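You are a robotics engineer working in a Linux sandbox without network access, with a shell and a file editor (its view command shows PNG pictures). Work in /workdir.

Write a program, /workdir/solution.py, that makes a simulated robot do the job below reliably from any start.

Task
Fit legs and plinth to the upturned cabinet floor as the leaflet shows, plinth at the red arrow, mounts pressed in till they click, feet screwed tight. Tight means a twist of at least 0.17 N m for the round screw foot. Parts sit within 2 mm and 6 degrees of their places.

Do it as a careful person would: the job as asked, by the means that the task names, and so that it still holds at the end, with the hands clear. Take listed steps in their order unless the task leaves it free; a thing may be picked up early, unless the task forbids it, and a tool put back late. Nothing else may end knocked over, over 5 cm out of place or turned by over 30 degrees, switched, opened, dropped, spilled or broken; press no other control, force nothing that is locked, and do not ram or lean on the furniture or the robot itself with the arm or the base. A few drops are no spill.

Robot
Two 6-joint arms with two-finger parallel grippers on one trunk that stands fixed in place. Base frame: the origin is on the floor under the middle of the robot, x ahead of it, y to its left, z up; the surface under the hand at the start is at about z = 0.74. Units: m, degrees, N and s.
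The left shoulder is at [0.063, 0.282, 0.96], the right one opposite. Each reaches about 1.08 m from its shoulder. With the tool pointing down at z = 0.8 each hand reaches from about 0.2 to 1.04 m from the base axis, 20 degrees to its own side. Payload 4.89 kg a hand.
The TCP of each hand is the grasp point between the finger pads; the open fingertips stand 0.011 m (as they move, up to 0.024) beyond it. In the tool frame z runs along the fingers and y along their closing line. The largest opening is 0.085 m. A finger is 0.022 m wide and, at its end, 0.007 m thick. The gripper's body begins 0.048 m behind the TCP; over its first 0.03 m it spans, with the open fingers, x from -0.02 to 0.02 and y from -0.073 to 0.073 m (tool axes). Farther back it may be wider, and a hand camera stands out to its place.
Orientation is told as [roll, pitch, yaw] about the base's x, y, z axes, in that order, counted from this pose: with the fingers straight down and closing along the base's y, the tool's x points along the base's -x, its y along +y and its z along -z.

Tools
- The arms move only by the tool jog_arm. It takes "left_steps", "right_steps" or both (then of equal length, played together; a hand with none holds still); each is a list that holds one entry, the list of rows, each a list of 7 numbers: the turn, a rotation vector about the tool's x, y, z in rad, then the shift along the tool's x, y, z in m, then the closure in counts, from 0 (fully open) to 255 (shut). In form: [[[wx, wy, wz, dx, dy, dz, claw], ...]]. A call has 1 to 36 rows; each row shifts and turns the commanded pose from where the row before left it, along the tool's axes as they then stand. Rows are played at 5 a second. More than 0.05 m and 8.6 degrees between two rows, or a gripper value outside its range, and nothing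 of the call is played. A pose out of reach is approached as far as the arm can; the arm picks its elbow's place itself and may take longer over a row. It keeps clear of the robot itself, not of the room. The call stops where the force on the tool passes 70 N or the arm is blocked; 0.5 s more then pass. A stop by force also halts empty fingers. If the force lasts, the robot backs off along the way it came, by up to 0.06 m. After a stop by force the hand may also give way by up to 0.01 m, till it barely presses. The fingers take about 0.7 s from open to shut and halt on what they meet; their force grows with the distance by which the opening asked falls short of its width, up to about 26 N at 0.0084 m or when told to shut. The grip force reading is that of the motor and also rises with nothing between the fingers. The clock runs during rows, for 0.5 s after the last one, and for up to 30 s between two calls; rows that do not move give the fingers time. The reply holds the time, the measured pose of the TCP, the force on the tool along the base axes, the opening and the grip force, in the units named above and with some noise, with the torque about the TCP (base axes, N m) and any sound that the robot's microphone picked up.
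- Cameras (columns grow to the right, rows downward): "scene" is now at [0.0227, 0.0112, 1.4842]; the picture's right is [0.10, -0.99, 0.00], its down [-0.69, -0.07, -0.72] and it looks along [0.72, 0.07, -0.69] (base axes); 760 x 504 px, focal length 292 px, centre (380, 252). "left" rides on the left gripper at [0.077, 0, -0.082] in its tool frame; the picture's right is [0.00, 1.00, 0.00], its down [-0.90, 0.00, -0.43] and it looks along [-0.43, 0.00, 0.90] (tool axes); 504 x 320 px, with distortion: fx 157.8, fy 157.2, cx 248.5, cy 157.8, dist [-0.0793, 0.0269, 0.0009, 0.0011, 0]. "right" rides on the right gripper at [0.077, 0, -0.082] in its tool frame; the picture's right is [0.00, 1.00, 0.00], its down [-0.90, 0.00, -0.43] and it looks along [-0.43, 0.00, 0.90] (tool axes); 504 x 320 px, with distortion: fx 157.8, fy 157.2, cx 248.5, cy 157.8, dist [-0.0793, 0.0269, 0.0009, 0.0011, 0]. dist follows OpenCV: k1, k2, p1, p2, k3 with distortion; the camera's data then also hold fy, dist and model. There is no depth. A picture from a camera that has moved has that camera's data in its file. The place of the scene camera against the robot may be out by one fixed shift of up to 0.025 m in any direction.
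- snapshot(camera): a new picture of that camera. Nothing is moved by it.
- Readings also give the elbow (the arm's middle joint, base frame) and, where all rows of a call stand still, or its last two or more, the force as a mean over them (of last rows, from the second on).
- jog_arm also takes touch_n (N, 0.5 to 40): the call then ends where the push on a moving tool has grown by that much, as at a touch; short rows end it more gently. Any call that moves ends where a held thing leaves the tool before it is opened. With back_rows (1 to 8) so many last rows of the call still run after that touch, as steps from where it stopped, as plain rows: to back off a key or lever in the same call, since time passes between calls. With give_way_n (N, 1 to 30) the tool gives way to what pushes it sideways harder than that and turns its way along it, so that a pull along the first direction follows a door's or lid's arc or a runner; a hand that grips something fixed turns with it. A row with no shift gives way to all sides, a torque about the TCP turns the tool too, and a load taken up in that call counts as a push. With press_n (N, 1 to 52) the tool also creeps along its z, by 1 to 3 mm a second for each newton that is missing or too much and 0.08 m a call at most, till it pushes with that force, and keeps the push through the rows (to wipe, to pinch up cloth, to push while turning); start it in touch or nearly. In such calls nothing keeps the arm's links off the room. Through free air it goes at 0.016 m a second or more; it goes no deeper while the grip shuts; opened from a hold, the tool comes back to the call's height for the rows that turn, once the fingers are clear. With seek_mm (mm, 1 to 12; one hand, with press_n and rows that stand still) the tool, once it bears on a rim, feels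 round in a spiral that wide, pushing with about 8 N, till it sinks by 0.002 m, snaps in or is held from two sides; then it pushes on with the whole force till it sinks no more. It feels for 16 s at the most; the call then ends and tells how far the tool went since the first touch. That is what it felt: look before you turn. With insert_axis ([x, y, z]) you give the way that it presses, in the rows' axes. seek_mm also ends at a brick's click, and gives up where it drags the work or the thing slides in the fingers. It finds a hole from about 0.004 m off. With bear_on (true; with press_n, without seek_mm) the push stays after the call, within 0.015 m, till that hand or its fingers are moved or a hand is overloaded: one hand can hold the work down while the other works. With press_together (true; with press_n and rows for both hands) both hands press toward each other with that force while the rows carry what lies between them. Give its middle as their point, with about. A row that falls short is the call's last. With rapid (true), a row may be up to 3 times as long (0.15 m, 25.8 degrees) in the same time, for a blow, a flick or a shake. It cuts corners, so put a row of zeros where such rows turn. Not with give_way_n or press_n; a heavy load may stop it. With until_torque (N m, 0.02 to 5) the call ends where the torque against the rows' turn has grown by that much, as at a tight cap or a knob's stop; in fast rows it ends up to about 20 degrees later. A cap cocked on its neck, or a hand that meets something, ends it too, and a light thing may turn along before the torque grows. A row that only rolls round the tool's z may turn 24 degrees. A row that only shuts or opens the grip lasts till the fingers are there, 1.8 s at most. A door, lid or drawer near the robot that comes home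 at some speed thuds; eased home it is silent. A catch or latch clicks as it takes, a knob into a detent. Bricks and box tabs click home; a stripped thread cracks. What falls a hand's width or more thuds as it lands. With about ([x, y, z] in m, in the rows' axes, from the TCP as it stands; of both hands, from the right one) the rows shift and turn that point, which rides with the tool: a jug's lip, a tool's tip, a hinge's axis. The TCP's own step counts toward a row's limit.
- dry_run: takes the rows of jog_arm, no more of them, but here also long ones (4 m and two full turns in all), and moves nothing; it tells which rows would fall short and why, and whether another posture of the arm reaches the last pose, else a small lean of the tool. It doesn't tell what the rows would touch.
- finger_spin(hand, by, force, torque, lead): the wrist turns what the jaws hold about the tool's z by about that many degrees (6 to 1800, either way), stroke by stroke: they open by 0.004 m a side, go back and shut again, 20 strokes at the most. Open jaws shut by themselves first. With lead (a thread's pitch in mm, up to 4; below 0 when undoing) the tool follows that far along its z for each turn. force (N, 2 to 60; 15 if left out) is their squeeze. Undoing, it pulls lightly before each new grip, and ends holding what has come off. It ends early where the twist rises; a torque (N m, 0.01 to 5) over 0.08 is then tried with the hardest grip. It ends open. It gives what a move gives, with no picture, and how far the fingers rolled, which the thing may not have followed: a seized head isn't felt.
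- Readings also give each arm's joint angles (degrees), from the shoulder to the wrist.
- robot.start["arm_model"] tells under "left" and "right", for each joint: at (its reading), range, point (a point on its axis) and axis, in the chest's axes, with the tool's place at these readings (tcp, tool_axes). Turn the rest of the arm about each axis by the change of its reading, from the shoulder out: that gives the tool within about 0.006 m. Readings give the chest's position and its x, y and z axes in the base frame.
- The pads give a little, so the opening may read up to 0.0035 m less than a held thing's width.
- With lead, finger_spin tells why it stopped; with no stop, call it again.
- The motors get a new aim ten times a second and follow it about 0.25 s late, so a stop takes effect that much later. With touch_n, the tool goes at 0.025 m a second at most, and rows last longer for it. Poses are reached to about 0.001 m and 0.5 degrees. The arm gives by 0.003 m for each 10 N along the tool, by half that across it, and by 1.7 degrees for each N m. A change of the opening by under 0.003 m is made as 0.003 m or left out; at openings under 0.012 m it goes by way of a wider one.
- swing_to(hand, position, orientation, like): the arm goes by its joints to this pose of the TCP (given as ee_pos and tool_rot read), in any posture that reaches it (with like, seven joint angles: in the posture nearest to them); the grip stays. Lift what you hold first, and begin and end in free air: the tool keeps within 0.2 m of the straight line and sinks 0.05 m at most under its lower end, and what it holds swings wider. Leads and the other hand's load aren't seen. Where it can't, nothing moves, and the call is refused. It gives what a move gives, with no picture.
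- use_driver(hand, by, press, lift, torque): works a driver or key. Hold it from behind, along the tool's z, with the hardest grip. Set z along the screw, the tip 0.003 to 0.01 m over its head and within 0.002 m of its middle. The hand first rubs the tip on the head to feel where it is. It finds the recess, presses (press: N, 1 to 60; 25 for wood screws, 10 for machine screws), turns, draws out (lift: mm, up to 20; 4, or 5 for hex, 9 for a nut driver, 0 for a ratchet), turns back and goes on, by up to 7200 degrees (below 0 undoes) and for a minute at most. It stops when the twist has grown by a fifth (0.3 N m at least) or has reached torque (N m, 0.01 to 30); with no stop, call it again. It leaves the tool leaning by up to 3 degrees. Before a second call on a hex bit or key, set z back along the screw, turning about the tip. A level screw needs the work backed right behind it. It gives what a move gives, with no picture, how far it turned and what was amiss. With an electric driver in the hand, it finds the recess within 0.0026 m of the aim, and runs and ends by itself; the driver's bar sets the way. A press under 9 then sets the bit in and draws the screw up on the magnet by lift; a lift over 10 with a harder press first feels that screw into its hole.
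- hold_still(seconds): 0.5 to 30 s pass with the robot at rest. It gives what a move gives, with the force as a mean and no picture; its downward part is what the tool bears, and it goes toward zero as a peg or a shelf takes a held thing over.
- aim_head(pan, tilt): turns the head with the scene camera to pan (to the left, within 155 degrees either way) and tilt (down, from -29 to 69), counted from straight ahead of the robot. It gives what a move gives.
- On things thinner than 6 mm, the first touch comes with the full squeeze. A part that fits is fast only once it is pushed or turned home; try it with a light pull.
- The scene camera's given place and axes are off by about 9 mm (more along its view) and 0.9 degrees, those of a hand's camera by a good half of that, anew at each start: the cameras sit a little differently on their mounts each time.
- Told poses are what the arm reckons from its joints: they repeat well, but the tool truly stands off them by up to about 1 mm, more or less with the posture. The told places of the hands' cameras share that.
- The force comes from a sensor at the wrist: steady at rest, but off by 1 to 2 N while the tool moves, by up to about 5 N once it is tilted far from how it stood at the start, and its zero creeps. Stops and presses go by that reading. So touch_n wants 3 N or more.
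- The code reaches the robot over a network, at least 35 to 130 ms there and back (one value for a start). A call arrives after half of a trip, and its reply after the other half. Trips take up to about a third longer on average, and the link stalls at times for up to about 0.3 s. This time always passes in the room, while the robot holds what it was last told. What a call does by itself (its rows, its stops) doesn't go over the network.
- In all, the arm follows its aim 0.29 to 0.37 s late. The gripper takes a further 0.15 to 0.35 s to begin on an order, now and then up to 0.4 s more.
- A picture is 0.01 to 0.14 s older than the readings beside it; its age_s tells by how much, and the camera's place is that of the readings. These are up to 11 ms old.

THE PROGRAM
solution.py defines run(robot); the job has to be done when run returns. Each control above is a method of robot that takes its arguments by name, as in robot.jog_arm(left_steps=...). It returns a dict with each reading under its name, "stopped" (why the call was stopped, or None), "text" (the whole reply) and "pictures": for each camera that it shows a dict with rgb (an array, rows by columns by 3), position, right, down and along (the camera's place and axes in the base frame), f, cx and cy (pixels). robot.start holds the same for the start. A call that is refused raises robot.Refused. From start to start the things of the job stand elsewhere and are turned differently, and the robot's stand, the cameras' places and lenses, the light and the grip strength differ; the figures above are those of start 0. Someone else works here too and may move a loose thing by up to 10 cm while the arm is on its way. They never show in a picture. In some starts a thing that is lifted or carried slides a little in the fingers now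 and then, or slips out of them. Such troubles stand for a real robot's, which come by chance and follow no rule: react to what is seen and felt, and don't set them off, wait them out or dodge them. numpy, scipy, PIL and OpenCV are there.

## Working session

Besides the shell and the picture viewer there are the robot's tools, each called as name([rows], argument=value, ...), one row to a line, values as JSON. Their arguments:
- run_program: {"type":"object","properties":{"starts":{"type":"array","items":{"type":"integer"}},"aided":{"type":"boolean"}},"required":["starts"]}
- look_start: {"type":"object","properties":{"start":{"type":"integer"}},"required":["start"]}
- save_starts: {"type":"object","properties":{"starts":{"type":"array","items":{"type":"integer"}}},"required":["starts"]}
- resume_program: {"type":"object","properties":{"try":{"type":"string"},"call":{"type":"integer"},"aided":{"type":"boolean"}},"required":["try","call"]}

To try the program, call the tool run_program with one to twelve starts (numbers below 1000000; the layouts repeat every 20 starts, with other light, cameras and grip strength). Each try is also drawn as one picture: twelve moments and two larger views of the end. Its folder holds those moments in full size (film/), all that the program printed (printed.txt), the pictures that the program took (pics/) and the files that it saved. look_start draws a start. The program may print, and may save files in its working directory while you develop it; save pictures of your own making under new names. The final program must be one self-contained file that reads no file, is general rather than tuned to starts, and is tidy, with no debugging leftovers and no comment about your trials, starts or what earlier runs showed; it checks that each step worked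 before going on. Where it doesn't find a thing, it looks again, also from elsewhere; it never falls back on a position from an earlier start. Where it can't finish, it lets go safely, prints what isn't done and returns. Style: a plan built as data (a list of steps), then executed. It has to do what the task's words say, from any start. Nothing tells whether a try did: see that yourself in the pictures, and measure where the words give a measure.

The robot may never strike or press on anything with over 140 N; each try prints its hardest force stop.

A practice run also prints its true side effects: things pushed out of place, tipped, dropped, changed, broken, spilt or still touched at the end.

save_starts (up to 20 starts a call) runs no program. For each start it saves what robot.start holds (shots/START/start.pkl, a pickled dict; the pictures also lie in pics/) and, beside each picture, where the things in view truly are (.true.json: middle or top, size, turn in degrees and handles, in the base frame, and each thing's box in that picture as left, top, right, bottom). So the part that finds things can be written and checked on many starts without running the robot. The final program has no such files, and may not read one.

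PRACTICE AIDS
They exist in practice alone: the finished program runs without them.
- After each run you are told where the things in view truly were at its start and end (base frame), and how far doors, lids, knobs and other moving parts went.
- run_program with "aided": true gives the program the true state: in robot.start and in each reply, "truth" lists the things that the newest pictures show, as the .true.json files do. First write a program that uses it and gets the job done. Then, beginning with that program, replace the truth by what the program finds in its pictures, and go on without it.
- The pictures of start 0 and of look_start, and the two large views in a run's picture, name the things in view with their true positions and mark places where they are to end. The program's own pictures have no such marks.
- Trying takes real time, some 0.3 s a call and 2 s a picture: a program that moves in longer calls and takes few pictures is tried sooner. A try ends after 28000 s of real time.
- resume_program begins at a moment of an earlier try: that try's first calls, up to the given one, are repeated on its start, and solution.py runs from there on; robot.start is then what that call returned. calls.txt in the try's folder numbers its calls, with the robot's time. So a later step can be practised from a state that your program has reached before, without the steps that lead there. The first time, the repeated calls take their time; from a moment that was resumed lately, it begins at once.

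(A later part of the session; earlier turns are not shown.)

```bash
cd /workdir && echo == 119;  cut -c1-220 runs/014_start119/log.txt | awk '/vent does not go in/{f=1} f' | head -24; echo == 118;  cut -c1-200 runs/014_start118/log.txt | awk '/FIT leg 4 setbacks 0/{f=1} f' | head -10;  cut -c1-200 runs/014_start118/log.txt | awk '/leg does not go in/{f=1} f' | head -24; cut -c1-200 runs/014_start118/log.txt | awk '/FIT foot 4 setbacks 0/{f=1} f' | head -46
```

```text
== 119
1364 2413.7      !! insert the vent does not go in
1364 2413.7  RECOVER
1366 2415.9  FIT vent 1 setbacks 1
1368 2417.1      grip 0.43 [0. 0. 0.] [-0.  0. -0.] gap 22.0 err [-0.1  0.6 -3. ] tilt 0/24 yaw -92/-92.0
1372 2420.6      grip 0.43 [0. 0. 0.] [-0.  0. -0.] gap 22.0 err [-0.4  0.6 -3.6] tilt 0/23 yaw -92/-92.0
1372 2420.6    seat 0.65 [-0.6 -0.4  0. ] yaw 0.1 tool left [756.6  33.5 951.4] [  0.1 -14.8  88.3]
1378 2426.5      grip 0.43 [0. 0. 0.] [-0.  0. -0.] gap 22.0 err [ 0.3  0.3 -3.2] tilt 0/23 yaw -92/-92.0
1382 2434.5      push [ -0.   -0.  -64.1] 10 short 37.2 F [0.1 2.2 0.3] T [ 0.15 -0.07  0.02] gap 22.0 [-2.1  0.2 29.6] [0.3 0.  0.2]
1383 2436.9      push [ -0.   -0.  -37.6] 10 short 31.8 F [-0.6  0.7  1.6] T [ 0.07 -0.02  0.01] gap 22.0 [-3.   0.7 23.8] [ 0.1 -0.1 -0.1]
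1384 2439.4      push [ -0.   -0.  -31.8] 10 short 26.5 F [ 0.2 -2.5  1.7] T [ 0.16 -0.05  0.  ] gap 22.0 [-1.9  0.8 18.5] [ 0.4  0.1 -0. ]
1387 2441.5      grip 0.43 [0. 0. 0.] [-0.  0. -0.] gap 22.0 err [ 0.1  0.8 -4.5] tilt 0/25 yaw -92/-92.0
1388 2444.0      push [ 0.   0.  37.2] 30 short 0.0 F [-0.1 -0.7 -0.7] T [ 0.1  -0.05 -0.07] gap 22.0 [-2.7  0.9 55.1] [ 0.3 -0.1 -0. ]
1391 2452.6      push [ -0.   -0.  -64.2] 10 short 26.2 F [ 0.2 -1.   1.1] T [ 0.02 -0.07  0.  ] gap 22.0 [ 0.1  0.7 18. ] [-0.1 -0.2 -0. ]
1392 2454.3      push [ -0.  -0. -26.] 10 short 26.0 F [-0.1 -1.   1.5] T [ 0.08 -0.05  0.02] gap 22.0 [ 0.1  0.6 18. ] [-0.2 -0.2  0. ]
1395 2456.4      grip 0.43 [0. 0. 0.] [-0.  0. -0.] gap 22.0 err [-0.2  0.4 -4.3] tilt 0/25 yaw -92/-92.0
1396 2458.9      push [ 0.  0. 38.] 30 short 0.0 F [-0.2 -0.8 -0.4] T [ 0.1  -0.04 -0.05] gap 22.0 [-0.7  0.  56. ] [-0.2 -0.2  0. ]
1401 2469.6      push [ -0.  -0. -65.] 10 short 26.6 F [ 0.1 -1.2  1.1] T [ 0.03 -0.07 -0.01] gap 22.0 [-1.7  0.4 18.3] [ 0.   0.2 -0. ]
1402 2471.3      push [ -0.   -0.  -26.3] 10 short 26.3 F [-0.3 -1.   1.2] T [ 0.04 -0.11 -0.02] gap 22.0 [-1.7  0.6 18.3] [ 0.   0.2 -0. ]
1405 2473.4      grip 0.43 [0. 0. 0.] [-0.  0. -0.] gap 22.0 err [-0.2  1.  -4. ] tilt 0/25 yaw -92/-92.0
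1406 2475.9      push [ 0.   0.  37.7] 30 short 0.0 F [-0.2 -1.1 -0.2] T [ 0.14 -0.06 -0.06] gap 22.0 [-2.5  0.1 55.2] [-0.   0.1 -0. ]
1411 2486.6      push [ -0.   -0.  -63.3] 10 short 24.8 F [ 0.1 -0.4  1.8] T [ 0.02 -0.04  0.01] gap 22.0 [ 1.4  0.7 17.7] [ 0.  -0.5 -0. ]
1412 2488.3      push [ -0.   -0.  -25.7] 10 short 25.6 F [0.1 0.2 1.8] T [-0.04 -0.05  0.01] gap 22.0 [ 1.4  0.6 17.6] [ 0.  -0.5  0.1]
1415 2490.4      grip 0.43 [0. 0. 0.] [-0.  0. -0.] gap 22.0 err [-0.3  0.2 -3.6] tilt 0/25 yaw -92/-92.0
1416 2492.9      push [ 0.   0.  38.3] 30 short 0.0 F [-0.2 -0.2 -0.8] T [ 0.02 -0.06 -0.04] gap 22.0 [ 0.6 -0.2 55.6] [ 0.  -0.4 -0. ]
== 118
 233  352.2  FIT leg 4 setbacks 0
 233  352.2      choose right [ 689.5 -267.6  770.3] [-0.2  0.4 -0.4] 0.57 (98, 92, 27.3)
 240  364.2      inspect 0.53 [ 689.1 -267.6  770.8] [-0.1 -0.  -0.3] moved 0.7 err [0.1 0.5 1.4] tilt 0/0 yaw -0/-91.0
 240  364.2      grasp [ 0.   0.  49.9] [  0.   0. -90.] tool [ 689.1 -267.5  820.7] [-0.1 -0.  -0.3] gap 39
 244  370.0      take, last match 0.58 err [0.1 0.4 1.4] tilt 0/0 yaw -0/-91.0
 247  375.3      took [-0.3  0.3 -0.1] [ 0.2  0.1 -0. ] F [-0.5 -0.6  0.6] T [ 0.08 -0.1   0.01] gap 28.0 want 27.8
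 250  378.9      grip 0.53 [0. 0. 0.] [0. 0. 0.] gap 28.0 err [ 1.4  0.4 21. ] tilt 0/1 yaw -0/-90.0
 253  382.5      grip 0.53 [0. 0. 0.] [0. 0. 0.] gap 28.0 err [ 0.9  0.7 21.5] tilt 0/0 yaw -2/-92.0
 253  382.5    seat 0.39 [-0.6  0.1  0. ] yaw 0.3 tool right [ 758.1 -171.3  905.8] [-0.   0.3 -2.2]
 259  388.4      grip 0.53 [0. 0. 0.] [0. 0. 0.] gap 28.0 err [ 0.9  0.1 20.9] tilt 0/1 yaw -2/-92.0
 339  474.7      !! insert the leg does not go in
 339  474.7  RECOVER
 341  476.8  FIT leg 4 setbacks 1
 343  477.9      grip 0.53 [0. 0. 0.] [0. 0. 0.] gap 28.0 err [ 2.8  0.3 20.5] tilt 0/3 yaw -2/-92.0
 346  482.5      grip 0.53 [0. 0. 0.] [0. 0. 0.] gap 28.0 err [ 2.6  0.6 20.8] tilt 0/3 yaw -2/-92.0
 346  482.5    seat 0.34 [-0.1  1.3  0. ] yaw 0.1 tool right [596.8  31.7 906.1] [-0.3  0.4 -2.4]
 347  484.2      !! insert the arm did not get to its place
 347  484.2  RECOVER
 349  486.3  FIT leg 4 setbacks 2
 351  487.4      grip 0.53 [0. 0. 0.] [0. 0. 0.] gap 28.0 err [ 4.1  0.5 19.8] tilt 1/6 yaw -2/-92.0
 354  489.7      grip 0.53 [0. 0. 0.] [0. 0. 0.] gap 28.0 err [ 4.7  0.  19.4] tilt 0/7 yaw -2/-92.0
 354  489.7    seat 0.32 [-0.3  1.7  0. ] yaw 0.2 tool right [596.7  31.1 905.7] [-0.1  0.  -2.4]
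 355  491.4      !! insert the arm did not get to its place
 355  491.4  RECOVER
 357  493.6    PUT_DOWN
 360  505.0      push [ -0.  -0. -50.] 5 short 31.7 F [-0.2 -1.2  1.8] T [ 0.15 -0.11  0.01] gap 28.0 [  17.  -582.6   -1.1] [ -0.2  -0.3 -87.5]
 362  507.9    SEARCH
 375  525.9      update [('plinth', 0.72, 753, -397), ('foot', 0.57, 660, -525), ('vent', 0.32, 773, 200), ('catch', 0.54, 589, -296), ('foot', 0.53, 687, -413), ('leg', 0.51, 688, -335), ('foot', 0.4
 375  525.9  FIT leg 4 setbacks 3
 375  525.9      choose left [711.1 153.8 769. ] [ 0.8  2.9 18.9] 0.36 (-98, 92, 27.3)
 383  542.0      inspect 0.45 [711.2 153.2 769.1] [-0.1  3.4 20. ] moved 0.4 err [-1.7  0.6 -0.3] tilt 3/2 yaw 20/-70.0
 383  542.0      grasp [ 0.   0.  49.9] [  0.   0. -90.] tool [713.9 154.2 818.9] [-0.1  3.4 20. ] gap 39
 387  547.6      take, last match 0.53 err [-1.6  0.7 -0.3] tilt 3/2 yaw 20/-70.0
 393  556.0      took [ 0.1  0.1 -0.2] [0.1 0.5 0. ] F [0.1 0.6 0.9] T [-0.04 -0.01  0.01] gap 28.0 want 27.8
 651  925.6  FIT foot 4 setbacks 0
 651  925.6      choose right [ 687.5 -413.7  774.8] [-1.4  1.1 -1.6] 0.53 (98, 92, 89.3)
 661  947.6      inspect 0.49 [ 687.  -413.4  776. ] [-0.9  3.7 -5.7] moved 1.5 err [-0.4  0.5  1.7] tilt 4/0 yaw -6/-91.0
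 661  947.6      grasp [ 0.   0.  14.9] [  0.   0. -90.] tool [ 688.  -413.3  790.9] [-0.2  3.8  4.3] gap 62
 666  955.1      take, last match 0.50 err [-0.4  0.6  1.8] tilt 4/0 yaw -6/-91.0
 672  964.2      took [-0.2  0.2  0.1] [0.  0.1 0. ] F [ 0.  -0.6 -0.5] T [ 0.07 -0.01  0.01] gap 50.8 want 50.8
 675  967.8      grip 0.49 [0. 0. 0.] [0. 0. 0.] gap 50.8 err [-0.1 -0.4  1. ] tilt 4/0 yaw -6/-91.0
 679  976.4      grip 0.49 [0. 0. 0.] [0. 0. 0.] gap 50.8 err [0.8 0.2 2. ] tilt 0/5 yaw 168/83.0
 679  976.4    seat 0.55 [-0.2  1.3  0. ] yaw 0.9 tool right [ 758.9 -168.8  938.2] [  0.1  -0.3 177.7]
 685  982.0      grip 0.49 [0. 0. 0.] [0. 0. 0.] gap 50.8 err [ 1.  -0.6  1.6] tilt 0/4 yaw 168/83.0
 690  989.3      push [ -0.   -0.  -24.2] 7 short 9.2 F [ 0.6 -0.9 -1.7] T [ 0.11 -0.14  0.02] gap 50.8 [-0.6 -0.  13.8] [-0.2  0.6 -0.1]
 691  990.9      push [-0. -0. -8.] 7 short 7.9 F [ 1.  -1.   0.2] T [ 0.13 -0.17  0.03] gap 50.8 [-0.2  0.1 13.7] [-0.4  0.3 -0. ]
 694  993.0      grip 0.49 [0. 0. 0.] [0. 0. 0.] gap 50.8 err [0.5 0.1 1.1] tilt 0/1 yaw 168/83.0
 694  993.0    inserted 13.7
 694  993.0    SCREW
 695  997.6        >> jog_arm {'until_torque': 0.16, 'rapid': True} ['heard: pop']
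 695  997.6      stroke span 340 to go 2474 turned 340 False F0 [ 0.8 -1.1 -0.4] F [ 0.9 -0.8  3.2] T [ 0.01 -0.17  0.03] gap 50.8 twist 0.03 lean 0
 700 1004.9      measure 0.54 [ 0.3 -1.2 11.1] [0.5 0.2 0. ] err [ 0.3  0.1 -0.6] tilt 1/0 yaw 168/102.0
 704 1019.2      take, last match 0.54 err [ 0.5  0.1 -0.2] tilt 1/0 yaw 168/102.0
 710 1028.2      took [-0.1  0.8  0.1] [-0.1 -0.2 -0. ] F [-0.2 -0.4 -0.3] T [ 0.02 -0.04  0.01] gap 50.4 want 51.0
 711 1032.7      stroke span 330 to go 1992 turned 330 False F0 [-0.2 -0.4 -0.3] F [ 0.6 -1.   2.3] T [ 0.02 -0.16  0.04] gap 50.4 twist 0.04 lean 0
 715 1045.0      stroke span 330 to go 1662 turned 330 False F0 [-0.5 -0.4 -0.3] F [-1.2 -1.   3.1] T [-0.11 -0.1   0.04] gap 51.1 twist 0.04 lean 0
 719 1058.3      stroke span 330 to go 1332 turned 330 False F0 [-0.3 -0.4 -0.7] F [-0.6 -1.1  4.3] T [-0.08 -0.11  0.03] gap 50.4 twist 0.03 lean 0
 723 1071.5      stroke span 330 to go 1002 turned 330 False F0 [-0.6 -0.8 -0.8] F [-0.9 -0.6  3.7] T [-0.03 -0.12  0.04] gap 51.1 twist 0.04 lean 0
 727 1084.4      stroke span 330 to go 672 turned 330 False F0 [-0.5 -0.6 -1.5] F [-0.8 -1.8  2.3] T [-0.07 -0.06  0.05] gap 50.4 twist 0.05 lean 0
 746 1119.1      stroke span 330 to go 342 turned 180 True F0 [ 0.2 -0.5 -1.3] F [-0.1 -6.7  3.8] T [-0.55 -0.1   0.31] gap 51.1 twist 0.31 lean 1
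 752 1127.9      measure 0.62 [ 0.9 -1.9  1. ] [0.6 1.  0. ] err [-0.1  0.9 -0.7] tilt 1/0 yaw 168/88.0
 752 1127.9  FIT foot 3 setbacks 0
 752 1127.9      choose left [703.3 356.6 773. ] [-3.5  4.3  3.4] 0.45 (-98, -78, 89.3)
 762 1147.4      inspect 0.53 [703.2 356.6 773.6] [0.6 6.7 3.1] moved 0.9 err [-1.6  0.6  0.4] tilt 7/3 yaw 3/151.0
 762 1147.4      grasp [ 0.   0.  14.9] [  0.   0. -90.] tool [704.9 356.5 788.5] [ 1.7  6.5 13.1] gap 62
 767 1154.8      take, last match 0.51 err [-1.7  0.7  0.5] tilt 7/3 yaw 3/151.0
 773 1164.2      took [-0.7 -0.   0.5] [ 0.2 -0.2 -0.4] F [0.3 0.5 1. ] T [-0.07  0.02  0.01] gap 50.8 want 50.8
 776 1167.8      grip 0.53 [0. 0. 0.] [0. 0. 0.] gap 50.8 err [-1.2 -0.  -1.2] tilt 7/3 yaw 3/151.0
 780 1175.4      grip 0.53 [0. 0. 0.] [0. 0. 0.] gap 50.8 err [ 0.8 -0.7 -0.5] tilt 0/4 yaw 127/-86.0
 780 1175.4    seat 0.29 [-0.4  1.7  0. ] yaw 0.6 tool left [588.9  25.2 939.7] [ -0.1  -0.3 136.6]
 786 1181.0      grip 0.53 [0. 0. 0.] [0. 0. 0.] gap 50.8 err [ 1.3 -0.9 -1.2] tilt 0/4 yaw 128/-84.0
 791 1188.4      push [ -0.   -0.  -23.3] 7 short 8.5 F [1.5 0.3 2.2] T [-0.14  0.08  0.01] gap 50.8 [-1.1  0.4 11.6] [-0.2  0.2  0.1]
 794 1190.4      grip 0.53 [0. 0. 0.] [0. 0. 0.] gap 50.8 err [ 0.3 -0.4 -1.3] tilt 0/1 yaw 128/-84.0
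 794 1190.4    inserted 11.7
 794 1190.4    SCREW
 795 1196.3        >> jog_arm {'until_torque': 0.16, 'rapid': True} ['heard: pop']
 795 1196.3      stroke span 330 to go 2109 turned 330 False F0 [1.1 0.2 1.7] F [0.  3.  4.5] T [ 0.29 -0.02  0.04] gap 51.1 twist 0.03 lean 1
 800 1203.5      measure 0.38 [ 0.9  1.  11.3] [-0.2  0.  -0.3] err [-1.   0.2 -0.8] tilt 0/0 yaw 127/-55.0
 804 1217.9      take, last match 0.33 err [-0.3  0.3  0.8] tilt 0/0 yaw 127/-55.0
 810 1226.7      took [-0.2 -0.4 -0.4] [ 0.  -0.1 -0.2] F [0.7 0.5 1.3] T [-0.06  0.1   0.02] gap 50.4 want 51.0
```

```bash
cd /workdir && echo == 119;  cut -c1-260 runs/014_start119/log.txt | awk '/did not get to its place/{f=1} f' | head -34; echo == 112; cut -c1-200 runs/014_start112/log.txt | grep -E "FIT|!!|>>|seat|inserted" | grep -v "heard: snap" | awk '/FIT mount 1/{f=1} f' | head -70
```

```text
== 119
1416 2492.9      !! insert the arm did not get to its place
1416 2492.9  RECOVER
1418 2495.1  FIT vent 1 setbacks 2
1420 2496.2      grip 0.43 [0. 0. 0.] [-0.  0. -0.] gap 22.0 err [-0.1  0.8 -3.7] tilt 0/25 yaw -92/-92.0
1424 2499.8      grip 0.43 [0. 0. 0.] [-0.  0. -0.] gap 22.0 err [-0.5  0.9 -3.8] tilt 0/25 yaw -92/-92.0
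1424 2499.8    seat 0.74 [-1.4 -0.2  0. ] yaw 0.1 tool left [757.4  37.9 951.2] [  0.  -14.6  88.1]
1424 2499.8      !! insert the arm did not get to its place
1424 2499.8  RECOVER
1426 2502.2    PUT_DOWN
1429 2512.7        !! travel the arm did not get through: None
1429 2512.7  RECOVER
1431 2516.0    push [ 0.  0. 30.] 15 short 0.0 F [-0.3 -0.6 -0.3] T [ 0.04 -0.06 -0.02] gap 22.0 [-293.9   42.2   19.8] [   0.   -14.7 -178. ]
1432 2517.1  FIT vent 1 setbacks 4
1434 2518.2      grip 0.43 [0. 0. 0.] [-0.  0. -0.] gap 22.0 err [ 0.1  1.2 -4.1] tilt 15/10 yaw 90/90.0
1436 2525.6        !! travel the arm did not get through: None
1436 2525.6  RECOVER
1438 2527.8  FIT vent 1 setbacks 5
1440 2528.9      grip 0.43 [0. 0. 0.] [-0.  0. -0.] gap 22.0 err [ 0.3 -0.1 -4. ] tilt 1/25 yaw -92/-92.0
1444 2532.3      grip 0.43 [0. 0. 0.] [-0.  0. -0.] gap 22.0 err [ 0.3 -0.1 -4. ] tilt 1/25 yaw -92/-92.0
1444 2532.3    seat 0.69 [-1.4 -0.1  0. ] yaw 0.0 tool left [757.2  38.  951. ] [ -0.  -14.4  87.7]
1444 2532.3      !! insert the arm did not get to its place
1444 2532.3  RECOVER
1446 2534.7    PUT_DOWN
1449 2545.3        !! travel the arm did not get through: None
1449 2545.3  RECOVER
1451 2548.7    push [ 0.  0. 30.] 15 short 0.0 F [-0.4 -0.1  0.1] T [-0.01 -0.07 -0.04] gap 22.0 [-293.9   41.8   19.7] [   0.   -14.7 -178.1]
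1452 2549.8  FIT vent 1 setbacks 7
1454 2550.9      grip 0.43 [0. 0. 0.] [-0.  0. -0.] gap 22.0 err [-0.2  1.2 -4.2] tilt 15/10 yaw 90/90.0
1458 2559.3      grip 0.43 [0. 0. 0.] [-0.  0. -0.] gap 22.0 err [-0.5  0.3 -3.8] tilt 0/25 yaw -92/-92.0
1458 2559.3    seat 0.71 [-1.1 -0.2  0. ] yaw -0.0 tool left [756.4  38.3 951.2] [  0.  -14.6  87.9]
1458 2559.3      !! insert the arm did not get to its place
1458 2559.3  PUT_DOWN
1461 2570.0      !! travel the arm did not get through: None
1461 2570.0  RECOVER
== 112
 209  314.3  FIT mount 1 setbacks 0
 234  355.5    seat 0.76 [ 0.5 -0.1  0. ] yaw 0.1 tool left [968.8  67.5 852.2] [  0.4  15.1 150.3]
 317  486.9      !! insert the mount does not go in
 320  491.1  FIT mount 1 setbacks 1
 325  494.7    seat 0.77 [ 0.7 -0.   0. ] yaw 0.0 tool left [968.6  68.  852.7] [  0.2  14.8 150.3]
 411  628.8      !! insert the mount does not go in
 414  633.3  FIT mount 1 setbacks 2
 419  636.8    seat 0.77 [ 1.1 -0.3  0. ] yaw -0.0 tool left [968.5  67.9 852.8] [  0.4  15.3 150.2]
 504  770.1      !! insert the mount does not go in
 525  805.0  FIT mount 1 setbacks 3
 549  842.3    seat 0.68 [ 1.5 -0.1  0. ] yaw -0.2 tool left [966.   70.1 854.7] [ -0.3 -21.8 -29.5]
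 563  859.2    inserted -1.6
 567  864.4  FIT leg 4 setbacks 0
 591  900.5    seat 0.46 [ 0.7 -0.   0. ] yaw 0.2 tool right [ 803.1 -128.5  906.1] [-0.2 -0.6 -0.1]
 605  916.3    inserted 0.9
 609  921.4  FIT leg 3 setbacks 0
 633  955.6    seat 0.46 [0.7 0.1 0. ] yaw 0.0 tool right [802.   69.  906.2] [-0.3 -0.6  0.1]
 647  971.4    inserted -0.1
 651  977.0  FIT leg 2 setbacks 0
 675 1013.5    seat 0.46 [ 1.1 -0.3  0. ] yaw 0.1 tool left [971.2  68.4 907.9] [ -0.4 -22.    0.7]
 686 1026.8    inserted -0.7
 690 1032.3  FIT leg 1 setbacks 0
 733 1108.0    seat 0.49 [ 0.5 -0.5  0. ] yaw -0.2 tool right [ 970.7 -125.1  907.4] [   0.2   15.1 -179.8]
 747 1124.1    inserted -1.3
 751 1129.5  FIT catch 2 setbacks 0
 779 1166.7    seat 0.53 [0.3 0.3 0. ] yaw 0.1 tool right [ 800.1 -126.2  925.4] [ 0.2 -0.1  0. ]
 793 1184.8    inserted 0.4
 797 1190.1  FIT catch 1 setbacks 0
 821 1229.8    seat 0.59 [0.9 0.5 0. ] yaw 0.1 tool left [800.1  66.8 925. ] [   0.4    6.8 -179.4]
 905 1316.3      !! insert the catch does not go in
 907 1318.5  FIT catch 1 setbacks 1
 912 1321.9    seat 0.63 [1.1 0.1 0. ] yaw 0.7 tool left [799.7  67.8 925.4] [   0.2    6.7 -179.3]
 993 1408.0      !! insert the catch does not go in
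 995 1410.2  FIT catch 1 setbacks 2
1000 1413.7    seat 0.60 [1.4 0.1 0. ] yaw 0.7 tool left [799.2  68.4 924.8] [   0.1    6.8 -179.4]
1086 1501.4      !! insert the catch does not go in
1106 1531.1  FIT catch 1 setbacks 3
1130 1567.6    seat 0.63 [1.2 0.1 0. ] yaw 0.8 tool left [799.   68.1 925.6] [   0.     6.7 -179.3]
1163 1606.5    inserted 1.1
1167 1612.0  FIT foot 4 setbacks 0
1195 1662.9    seat 0.35 [0.6 0.  0. ] yaw 0.1 tool right [ 801.8 -126.9  936.9] [ -0.2  -0.1 179.8]
1209 1677.6    inserted 12.9
1210 1682.2        >> jog_arm {'until_torque': 0.16, 'rapid': True} ['heard: pop']
1269 1801.8  FIT foot 3 setbacks 0
1295 1845.7    seat 0.31 [0.7 3.3 0. ] yaw -1.3 tool left [804.   69.  938.4] [  0.2  -0.1 150.7]
1378 1933.2    inserted 14.1
1441 2101.1        >> jog_arm {} ['heard: pop']
1450 2110.2        >> jog_arm {'until_torque': 0.16, 'rapid': False} ['heard: pop', 'stopped in row 4 (left hand): the torque grew by the amount asked; the commanded pose is now the measured one']
1452 2112.1        >> jog_arm {} ['heard: pop']
1469 2139.5        !! take the fingers did not get round the part
1471 2141.7  FIT foot 3 setbacks 1
1516 2215.4      !! sight_seat the leg is no longer where it was
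1518 2218.0  FIT foot 3 setbacks 2
1542 2254.0      !! sight_seat the leg is no longer where it was
1547 2262.7        !! travel the arm did not get through: stopped in row 2 (right hand): the force on the tool changed by as much as was asked; the commanded pose now lies on the row's line, as far al
1550 2267.0  FIT foot 3 setbacks 4
1571 2301.1      !! sight_seat the leg is no longer where it was
1573 2303.7  FIT foot 3 setbacks 5
1593 2335.4      !! sight_seat the leg is no longer where it was
1598 2344.1        !! travel the arm did not get through: stopped in row 2 (right hand): the force on the tool changed by as much as was asked; the commanded pose now lies on the row's line, as far al
1601 2348.3  FIT foot 3 setbacks 7
1622 2382.1      !! sight_seat the leg is no longer where it was
1625 2388.7      !! travel the arm did not get through: stopped in row 2 (right hand): the force on the tool changed by as much as was asked; the commanded pose now lies on the row's line, as far alon
1630 2396.4      !! travel the arm did not get through: stopped in row 2 (right hand): the force on the tool changed by as much as was asked; the commanded pose now lies on the row's line, as far alon
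1635 2404.1      !! travel the arm did not get through: stopped in row 2 (right hand): the force on the tool changed by as much as was asked; the commanded pose now lies on the row's line, as far alon
1640 2411.8        !! travel the arm did not get through: stopped in row 2 (right hand): the force on the tool changed by as much as was asked; the commanded pose now lies on the row's line, as far al
1645 2419.6      !! travel the arm did not get through: stopped in row 2 (right hand): the force on the tool changed by as much as was asked; the commanded pose now lies on the row's line, as far alon
1650 2427.3      !! travel the arm did not get through: stopped in row 2 (right hand): the force on the tool changed by as much as was asked; the commanded pose now lies on the row's line, as far alon
1655 2435.1        !! travel the arm did not get through: stopped in row 2 (right hand): the force on the tool changed by as much as was asked; the commanded pose now lies on the row's line, as far al
1660 2442.8      !! travel the arm did not get through: stopped in row 2 (right hand): the force on the tool changed by as much as was asked; the commanded pose now lies on the row's line, as far alon
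```

```bash
cd /workdir && ls dev && wc -l dev/m*.py && cat dev/build.py && cat dev/m0_head.py dev/m1_shapes.py
```

```text
__pycache__
base0.py
build.py
cal0.py
col0.py
debug.py
delta1.pkl
dims.py
exp.py
floor0.py
lib.py
look.py
m0_head.py
m1_shapes.py
m2_vision.py
m3_find.py
m4_arm.py
m5_bench.py
m6_grasps.py
m7_job.py
m8_plan.py
mont.py
sub.py
survey_solution.py
t1.py
t2.py
t_blob.py
t_cal.py
t_det.py
t_grip0.py
t_ortho.py
t_plan.py
t_sift.py
t_stock.py
t_stock2.py
t_tray.py
   93 dev/m0_head.py
  208 dev/m1_shapes.py
  340 dev/m2_vision.py
  164 dev/m3_find.py
  192 dev/m4_arm.py
  115 dev/m5_bench.py
  134 dev/m6_grasps.py
  482 dev/m7_job.py
   36 dev/m8_plan.py
   12 dev/mont.py
 1776 total
import glob,sys,re
src=''.join(open(f).read().strip('\n')+'\n\n\n' for f in sorted(glob.glob('/workdir/dev/m[0-9]_*.py'))).rstrip('\n')+'\n'
if sys.argv[1]=='debug':
    src+='\nRESUME, LIMIT = %r, %s\n'%(('/workdir/runs/'+sys.argv[2]) if len(sys.argv)>2 else None, sys.argv[3] if len(sys.argv)>3 else 99)+open('/workdir/dev/debug.py').read()
open('/workdir/solution.py','w').write(src); compile(src,'solution.py','exec'); print(src.count('\n'),'lines')
"""Fits mounts, legs, catches, feet, plinth and vent to the upturned cabinet floor.

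Poses are 4 x 4 matrices in metres; shapes are given in millimetres.
"""
import collections
import functools
import itertools

import cv2
import numpy as np
from scipy import ndimage
from scipy.optimize import linear_sum_assignment
from scipy.spatial.distance import cdist
from scipy.spatial.transform import Rotation

cv2.setNumThreads(1)

MM = 0.001
TABLE_Z = 0.74
FLOOR_Z = TABLE_Z + 0.02
UP = np.array([0.0, 0.0, 1.0])
norm = np.linalg.norm
inv = np.linalg.inv


class Trouble(Exception):
    """A step did not work out."""


# ---------------------------------------------------------------- geometry

def shift(x=0.0, y=0.0, z=0.0):
    T = np.eye(4)
    T[:3, 3] = x, y, z
    return T


def twist(rotvec):
    T = np.eye(4)
    T[:3, :3] = cv2.Rodrigues(np.asarray(rotvec, float))[0]
    return T


def turn(axis, degrees):
    return twist(np.eye(3)["xyz".index(axis)] * np.radians(degrees))


def rotvec_of(T):
    return Rotation.from_matrix(T[:3, :3]).as_rotvec()


def apply(T, points):
    return points @ T[:3, :3].T + T[:3, 3]


def placed(T, position):
    """The orientation of T at another position."""
    T = T.copy()
    T[:3, 3] = position
    return T


def unit(v):
    return v / (norm(v, axis=-1, keepdims=True) + 1e-12)


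def angle(a, b):
    return np.degrees(np.arccos(np.clip(unit(a) @ unit(b), -1, 1)))


def apart(A, B):
    """Distance in metres and angle in degrees between two poses."""
    cosine = ((A[:3, :3] * B[:3, :3]).sum() - 1) / 2
    return norm(A[:3, 3] - B[:3, 3]), np.degrees(np.arccos(np.clip(cosine, -1, 1)))


def between(A, B, fraction):
    T = A @ twist(rotvec_of(inv(A) @ B) * fraction)
    return placed(T, A[:3, 3] + (B[:3, 3] - A[:3, 3]) * fraction)


def lifted(poses, height):
    return shift(z=height) @ poses


def backed(tools, distance):
    """The tool poses drawn back along their fingers."""
    return tools @ shift(z=-distance)


def heading(T):
    return np.degrees(np.arctan2(T[1, 0], T[0, 0]))


# ------------------------------------------------------------------ shapes

DARK, GREY, ORANGE, GREEN, WHITE, WOOD, SHINY = range(7)


class Solid:
    """A convex piece, square or round: rings (z, half x[, half y]) stacked about a point (x, y).

    A hole is only a dark patch with a rim, on the level of its last ring.
    """

    def __init__(self, tone, rings, sides=4, at=(0, 0), hole=False, pose=np.eye(4)):
        self.tone, self.hole, self.round = tone, hole, sides > 4
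        z, rx, ry = np.array([(r[0], r[1], r[-1]) for r in rings]).T * MM
        around = (np.arange(sides) + 0.5) * 2 * np.pi / sides
        grow = 2 / (1 + np.cos(np.pi / sides)) if self.round else np.sqrt(2)
        self.frame = pose @ shift(at[0] * MM, at[1] * MM, (z[0] + z[-1]) / 2)
        self.half = np.array([rx.max(), ry.max(), (z[-1] - z[0]) / 2])
        V = apply(self.frame, np.dstack([np.outer(rx, grow * np.cos(around)), np.outer(ry, grow * np.sin(around)),
                                         np.outer(z - (z[0] + z[-1]) / 2, np.ones(sides))]))
        W = np.roll(V, -1, 1)
        walls = unit(np.cross(unit(W - V)[:-1], unit(V[1:] - V[:-1])))
        lid = np.tile(pose[:3, 2], (1, sides, 1))
        faces = np.concatenate([-lid, walls, lid])
        self.corners = V.reshape(-1, 3)
        self.normals = np.vstack([walls.reshape(-1, 3), -lid[0, 0], lid[0, 0]])
        self.offsets = (self.corners @ self.normals.T).max(0)
        if hole:
            self.edges = np.stack([V[-1], W[-1], lid[0], lid[0]], 1)
        else:
            self.edges = np.vstack([np.stack([V, W, faces[:-1], faces[1:]], 2).reshape(-1, 4, 3),
                                    np.stack([V[:-1], V[1:], np.roll(walls, 1, 1), walls], 2).reshape(-1, 4, 3)])

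    def holds(self, points):
        return (points @ self.normals.T < self.offsets).all(1)

    def distance(self, points):
        """Signed distance of points from the box or cylinder round this piece."""
        q = np.abs((points - self.frame[:3, 3]) @ self.frame[:3, :3])
        if self.round:
            q[..., 0], q[..., 1] = np.hypot(q[..., 0], q[..., 1]), -1
        q -= self.half
        return norm(np.maximum(q, 0), axis=-1) + np.minimum(q.max(-1), 0)

    def crossings(self, points, rays):
        """Where the lines through the points enter and leave this piece, in lengths of their rays."""
        slope = rays @ self.normals.T + 1e-15
        t = (self.offsets - points @ self.normals.T) / slope
        return np.where(slope < 0, t, -np.inf).max(1), np.where(slope > 0, t, np.inf).min(1)

    def skin(self, pitch, rng):
        """Points spread over the surface, with their normals."""
        x, y, z = self.half
        count = int(8 * (x * y + y * z + z * x) / pitch ** 2) + 12
        rays = (unit(rng.normal(size=(count, 3))) * self.half) @ self.frame[:3, :3].T
        reach = (self.offsets - self.normals @ self.frame[:3, 3]) / np.maximum(rays @ self.normals.T, 1e-12)
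        return self.frame[:3, 3] + rays * reach.min(1)[:, None], self.normals[reach.argmin(1)]


def box(tone, xs, ys, zs, **more):
    half = (abs(xs[1] - xs[0]) / 2, abs(ys[1] - ys[0]) / 2)
    return Solid(tone, [(zs[0], *half), (zs[1], *half)], at=(np.mean(xs), np.mean(ys)), **more)


def square_ring(tone, at, outer, inner, zs):
    (x, y), (ox, oy), (ix, iy) = at, outer, inner
    return ([box(tone, (x - ox, x + ox), (y + s * iy, y + s * oy), zs) for s in (1, -1)]
            + [box(tone, (x + s * ix, x + s * ox), (y - iy, y + iy), zs) for s in (1, -1)])


class Shape:
    """A rigid thing: its pieces, sample points on its edges and its surface, and the ways it can rest.

    rests are turns (about x, about y) out of the upright pose; symmetry counts the turns about z that look alike.
    """

    def __init__(self, name, solids, symmetry=1, rests=((0, 0),), pitch=2 * MM):
        self.name, self.symmetry, self.tone = name, symmetry, solids[0].tone
        self.solids = [s for s in solids if not s.hole]
        self.rests = [turn("x", a) @ turn("y", b) for a, b in rests]
        self.corners = np.vstack([s.corners for s in self.solids])
        self.middle = (self.corners.max(0) + self.corners.min(0)) / 2
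        self.radius = norm(self.corners - self.middle, axis=1).max()
        self.aspects = {}
        edges, skins, rng = [], [], np.random.default_rng(0)
        for solid in solids:
            others = [s for s in self.solids if s is not solid]
            counts = np.maximum(1, np.round(norm(solid.edges[:, 1] - solid.edges[:, 0], axis=1) / pitch)).astype(int)
            start, end, n1, n2 = np.repeat(solid.edges, counts, 0).transpose(1, 0, 2)
            points = start + (end - start) * np.concatenate([(np.arange(c) + 0.5) / c for c in counts])[:, None]
            keep = np.ones(len(points), bool)
            for other, side in itertools.product(others, (0.3 * MM, -0.3 * MM)):
                if other.tone == solid.tone and not solid.hole:
                    keep &= ~other.holds(points + side * unit(n1 - n2))
            sharp = ((n1 * n2).sum(1) < 0.5) | solid.hole
            edges.append([a[keep] for a in (points, unit(end - start), n1, n2, sharp, keep * solid.tone)])
            points, normals = solid.skin(2 * pitch, rng)
            keep = normals @ solid.frame[:3, 2] > 0.9 if solid.hole else np.ones(len(points), bool)
            for other in solids:
                if other is not solid and not solid.hole:
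                    keep &= ~other.holds(points + normals * (-0.2 * MM if other.hole else 0.2 * MM))
            skins.append([a[keep] for a in (points, normals, keep * solid.tone)])
        self.points, self.tangents, self.n1, self.n2, self.sharp, self.edge_tones = map(np.concatenate, zip(*edges))
        self.skin, self.skin_normals, self.skin_tones = map(np.concatenate, zip(*skins))

    def distance(self, points):
        return np.min([s.distance(points) for s in self.solids], 0)

    def blocking(self, points, eye):
        """For each point: whether this shape lies before it, and whether behind it, as seen from eye."""
        before, behind = np.zeros((2, len(points)), bool)
        for solid in self.solids:
            enter, leave = solid.crossings(points, eye - points)
            before |= (enter < leave) & (leave > 0.002) & (enter < 1)
            behind |= (enter < leave) & (leave <= 0.002)
        return before, behind

    def aspect(self, eye):
        """What shows from eye: edge samples, which of them lie on the outline, and surface samples."""
        rays = eye - self.points
        front1, front2 = (rays * self.n1).sum(1) > 0, (rays * self.n2).sum(1) > 0
        edges = np.flatnonzero((front1 ^ front2) | (front1 & self.sharp))
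        skin = np.flatnonzero((unit(eye - self.skin) * self.skin_normals).sum(1) > 0.2)
        probes = np.vstack([self.points[edges] + 0.1 * MM * (self.n1 + self.n2)[edges],
                            self.skin[skin] + 0.2 * MM * self.skin_normals[skin]])
        before, behind = self.blocking(probes, eye)
        outline = (front1 ^ front2)[edges] & ~behind[:len(edges)]
        return edges[~before[:len(edges)]], outline[~before[:len(edges)]], skin[~before[len(edges):]]

    def rough_aspect(self, eye):
        """A few samples of the aspect from about that direction, always equally many."""
        key = tuple(np.round(unit(eye - self.middle) * 4.5).astype(int))
        if key not in self.aspects:
            edges, outline, skin = self.aspect(self.middle + unit(np.array(key) + 0.01) * 0.3)
            self.aspects[key] = [a[np.linspace(0, len(a) - 1, n).astype(int)]
                                 for a, n in ((edges, 48), (edges[outline], 16), (skin, 20))]
        return self.aspects[key]

    def alike(self, pose):
        """The poses that look the same as this one."""
        return [pose @ turn("z", 360 * k / self.symmetry) for k in range(self.symmetry)]


# The floor's origin is the middle of its upper face; its arrow points along -y.
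SITES = [(x, y) for y in (-78, 92) for x in (-98, 98)]
HOLES = np.array([(x + dx, y, 0) for x, y in SITES for dx in (-18, 18)]) * MM
FLOOR = Shape("floor", [
    box(WHITE, (-140, 140), (-140, 140), (-20, 0)),
    *[Solid(DARK, [(-1, 4.9), (0, 4.9)], 20, hole[:2] / MM, hole=True) for hole in HOLES],
], pitch=8 * MM)

MOUNT = Shape("mount", [
    box(GREY, (-27.8, 27.8), (-22.9, 22.9), (0.4, 3.4)),
    Solid(GREY, [(3, 21.4), (24.8, 21.4)], 32),
    Solid(DARK, [(24, 12.3), (24.8, 12.3)], hole=True),
    *[Solid(GREY, [(-11.8, 3.7), (-10.3, 4.8), (1, 4.8)], 10, (x, 0)) for x in (-18, 18)],
], 2, [(0, 0), (28, 0), (53, 0), (96, 0), (0, 15), (0, 29), (15, 15), (-15, 15), (0, 100), (180, 0), (140, 0)])

LEG = Shape("leg", [
    Solid(DARK, [(-19.8, 9.9), (-16.8, 12), (1, 12)]),
    box(DARK, (-16.7, 16.7), (-16.7, 16.7), (0, 22)),
    Solid(DARK, [(21, 13.9), (58, 13.9), (61, 12.1)]),
    Solid(DARK, [(60, 9.1), (61, 9.1)], 24, hole=True),
], 4, [(0, 0), (90, 0), (78, 0), (102, 0), (180, 0)])

CATCH = Shape("catch", [
    *square_ring(ORANGE, (0, 0), (19.3, 19.3), (14.2, 14.2), (0, 15.8)),
    box(ORANGE, (-5.2, 5.2), (-36, -19), (0.1, 14.4)),
    box(ORANGE, (-10.9, 10.9), (-39.4, -35.4), (0, 14)),
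], 1, [(0, 0), (14, 0), (-14, 0), (0, 18), (0, -18), (0, 90), (0, -90), (-90, 0)])

FOOT = Shape("foot", [
    Solid(DARK, [(0.3, 25.4), (11.4, 25.4)], 32),
    Solid(DARK, [(-24, 7), (-22, 8.6), (1, 8.6)], 16),
], 36, [(0, 0), (28, 0), (53, 0), (75, 0), (100, 0), (180, 0)])

PLINTH = Shape("plinth", [
    box(GREEN, (-139.6, 139.6), (-8, 8), (0, 54)),
    *[box(GREEN, (s * 58.4, s * 139.6), (-8, 8), (54, 97.8)) for s in (1, -1)],
    *[box(DARK, (x + a, x + b), (8, 16.8), (z, 71.6))
      for x in (-98, 98) for a, b, z in ((-16.9, -5.7, 42), (5.7, 16.9, 42), (-5.7, 5.7, 66))],
], 1, [(0, 0), (90, 0), (-97, 0)], 3 * MM)

VENT = Shape("vent", [
    box(DARK, (-58, 58), (-8.5, 8.5), (0, 44)),
    *[box(SHINY, (-64.8, 64.8), (s * 8.5, s * 10.9), (-6, 44)) for s in (1, -1)],
], 2, [(0, 0), (90, 0), (180, 0)], 3 * MM)


def tray(half_y, legs, feet, mounts, pad, pins):
    """A tray with the nests that its parts come in; its origin is the middle of its upper face."""
    solids = [box(WOOD, (-137.5, 137.5), (-half_y, half_y), (-9, 0)), Solid(WOOD, [(0, 13), (5, 13)], at=pad)]
    solids += [Solid(WOOD, [(0, 3, 7), (10, 3, 7)], at=at) for at in pins]
    for spots, (x, y), height in ((legs, (20.3, 20.3), 19.3), (feet, (18, 18), 23), (mounts, (14, 32), 11.3)):
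        for at in spots:
            solids += [Solid(WOOD, [(0, x, y), (height, x, y)], at=at),
                       Solid(DARK, [(height - 1, x - 8, y - 8), (height, x - 8, y - 8)], at=at, hole=True)]
    return Shape("tray", solids, pitch=5 * MM)


TRAYS = [tray(139.5, [(96, 108), (0, -96)], [(0, 98), (0, 4)], [(-98, 100), (-98, 8)], (-90, -90),
              itertools.product((83, 113), (8, -87))),
         tray(145, [(0, 120), (0, 52)], [(0, -26), (0, -112)], [(-98, -10), (-98, -104)], (-90, 90),
              itertools.product((86, 110), (60, -60)))]

# The leaflet's origin is the middle of its lower edge; it leans back toward +x.
LEAFLET = Shape("leaflet", [box(WHITE, (0, 2), (-210, 210), (0, 290), pose=turn("y", 20))], pitch=8 * MM)
```

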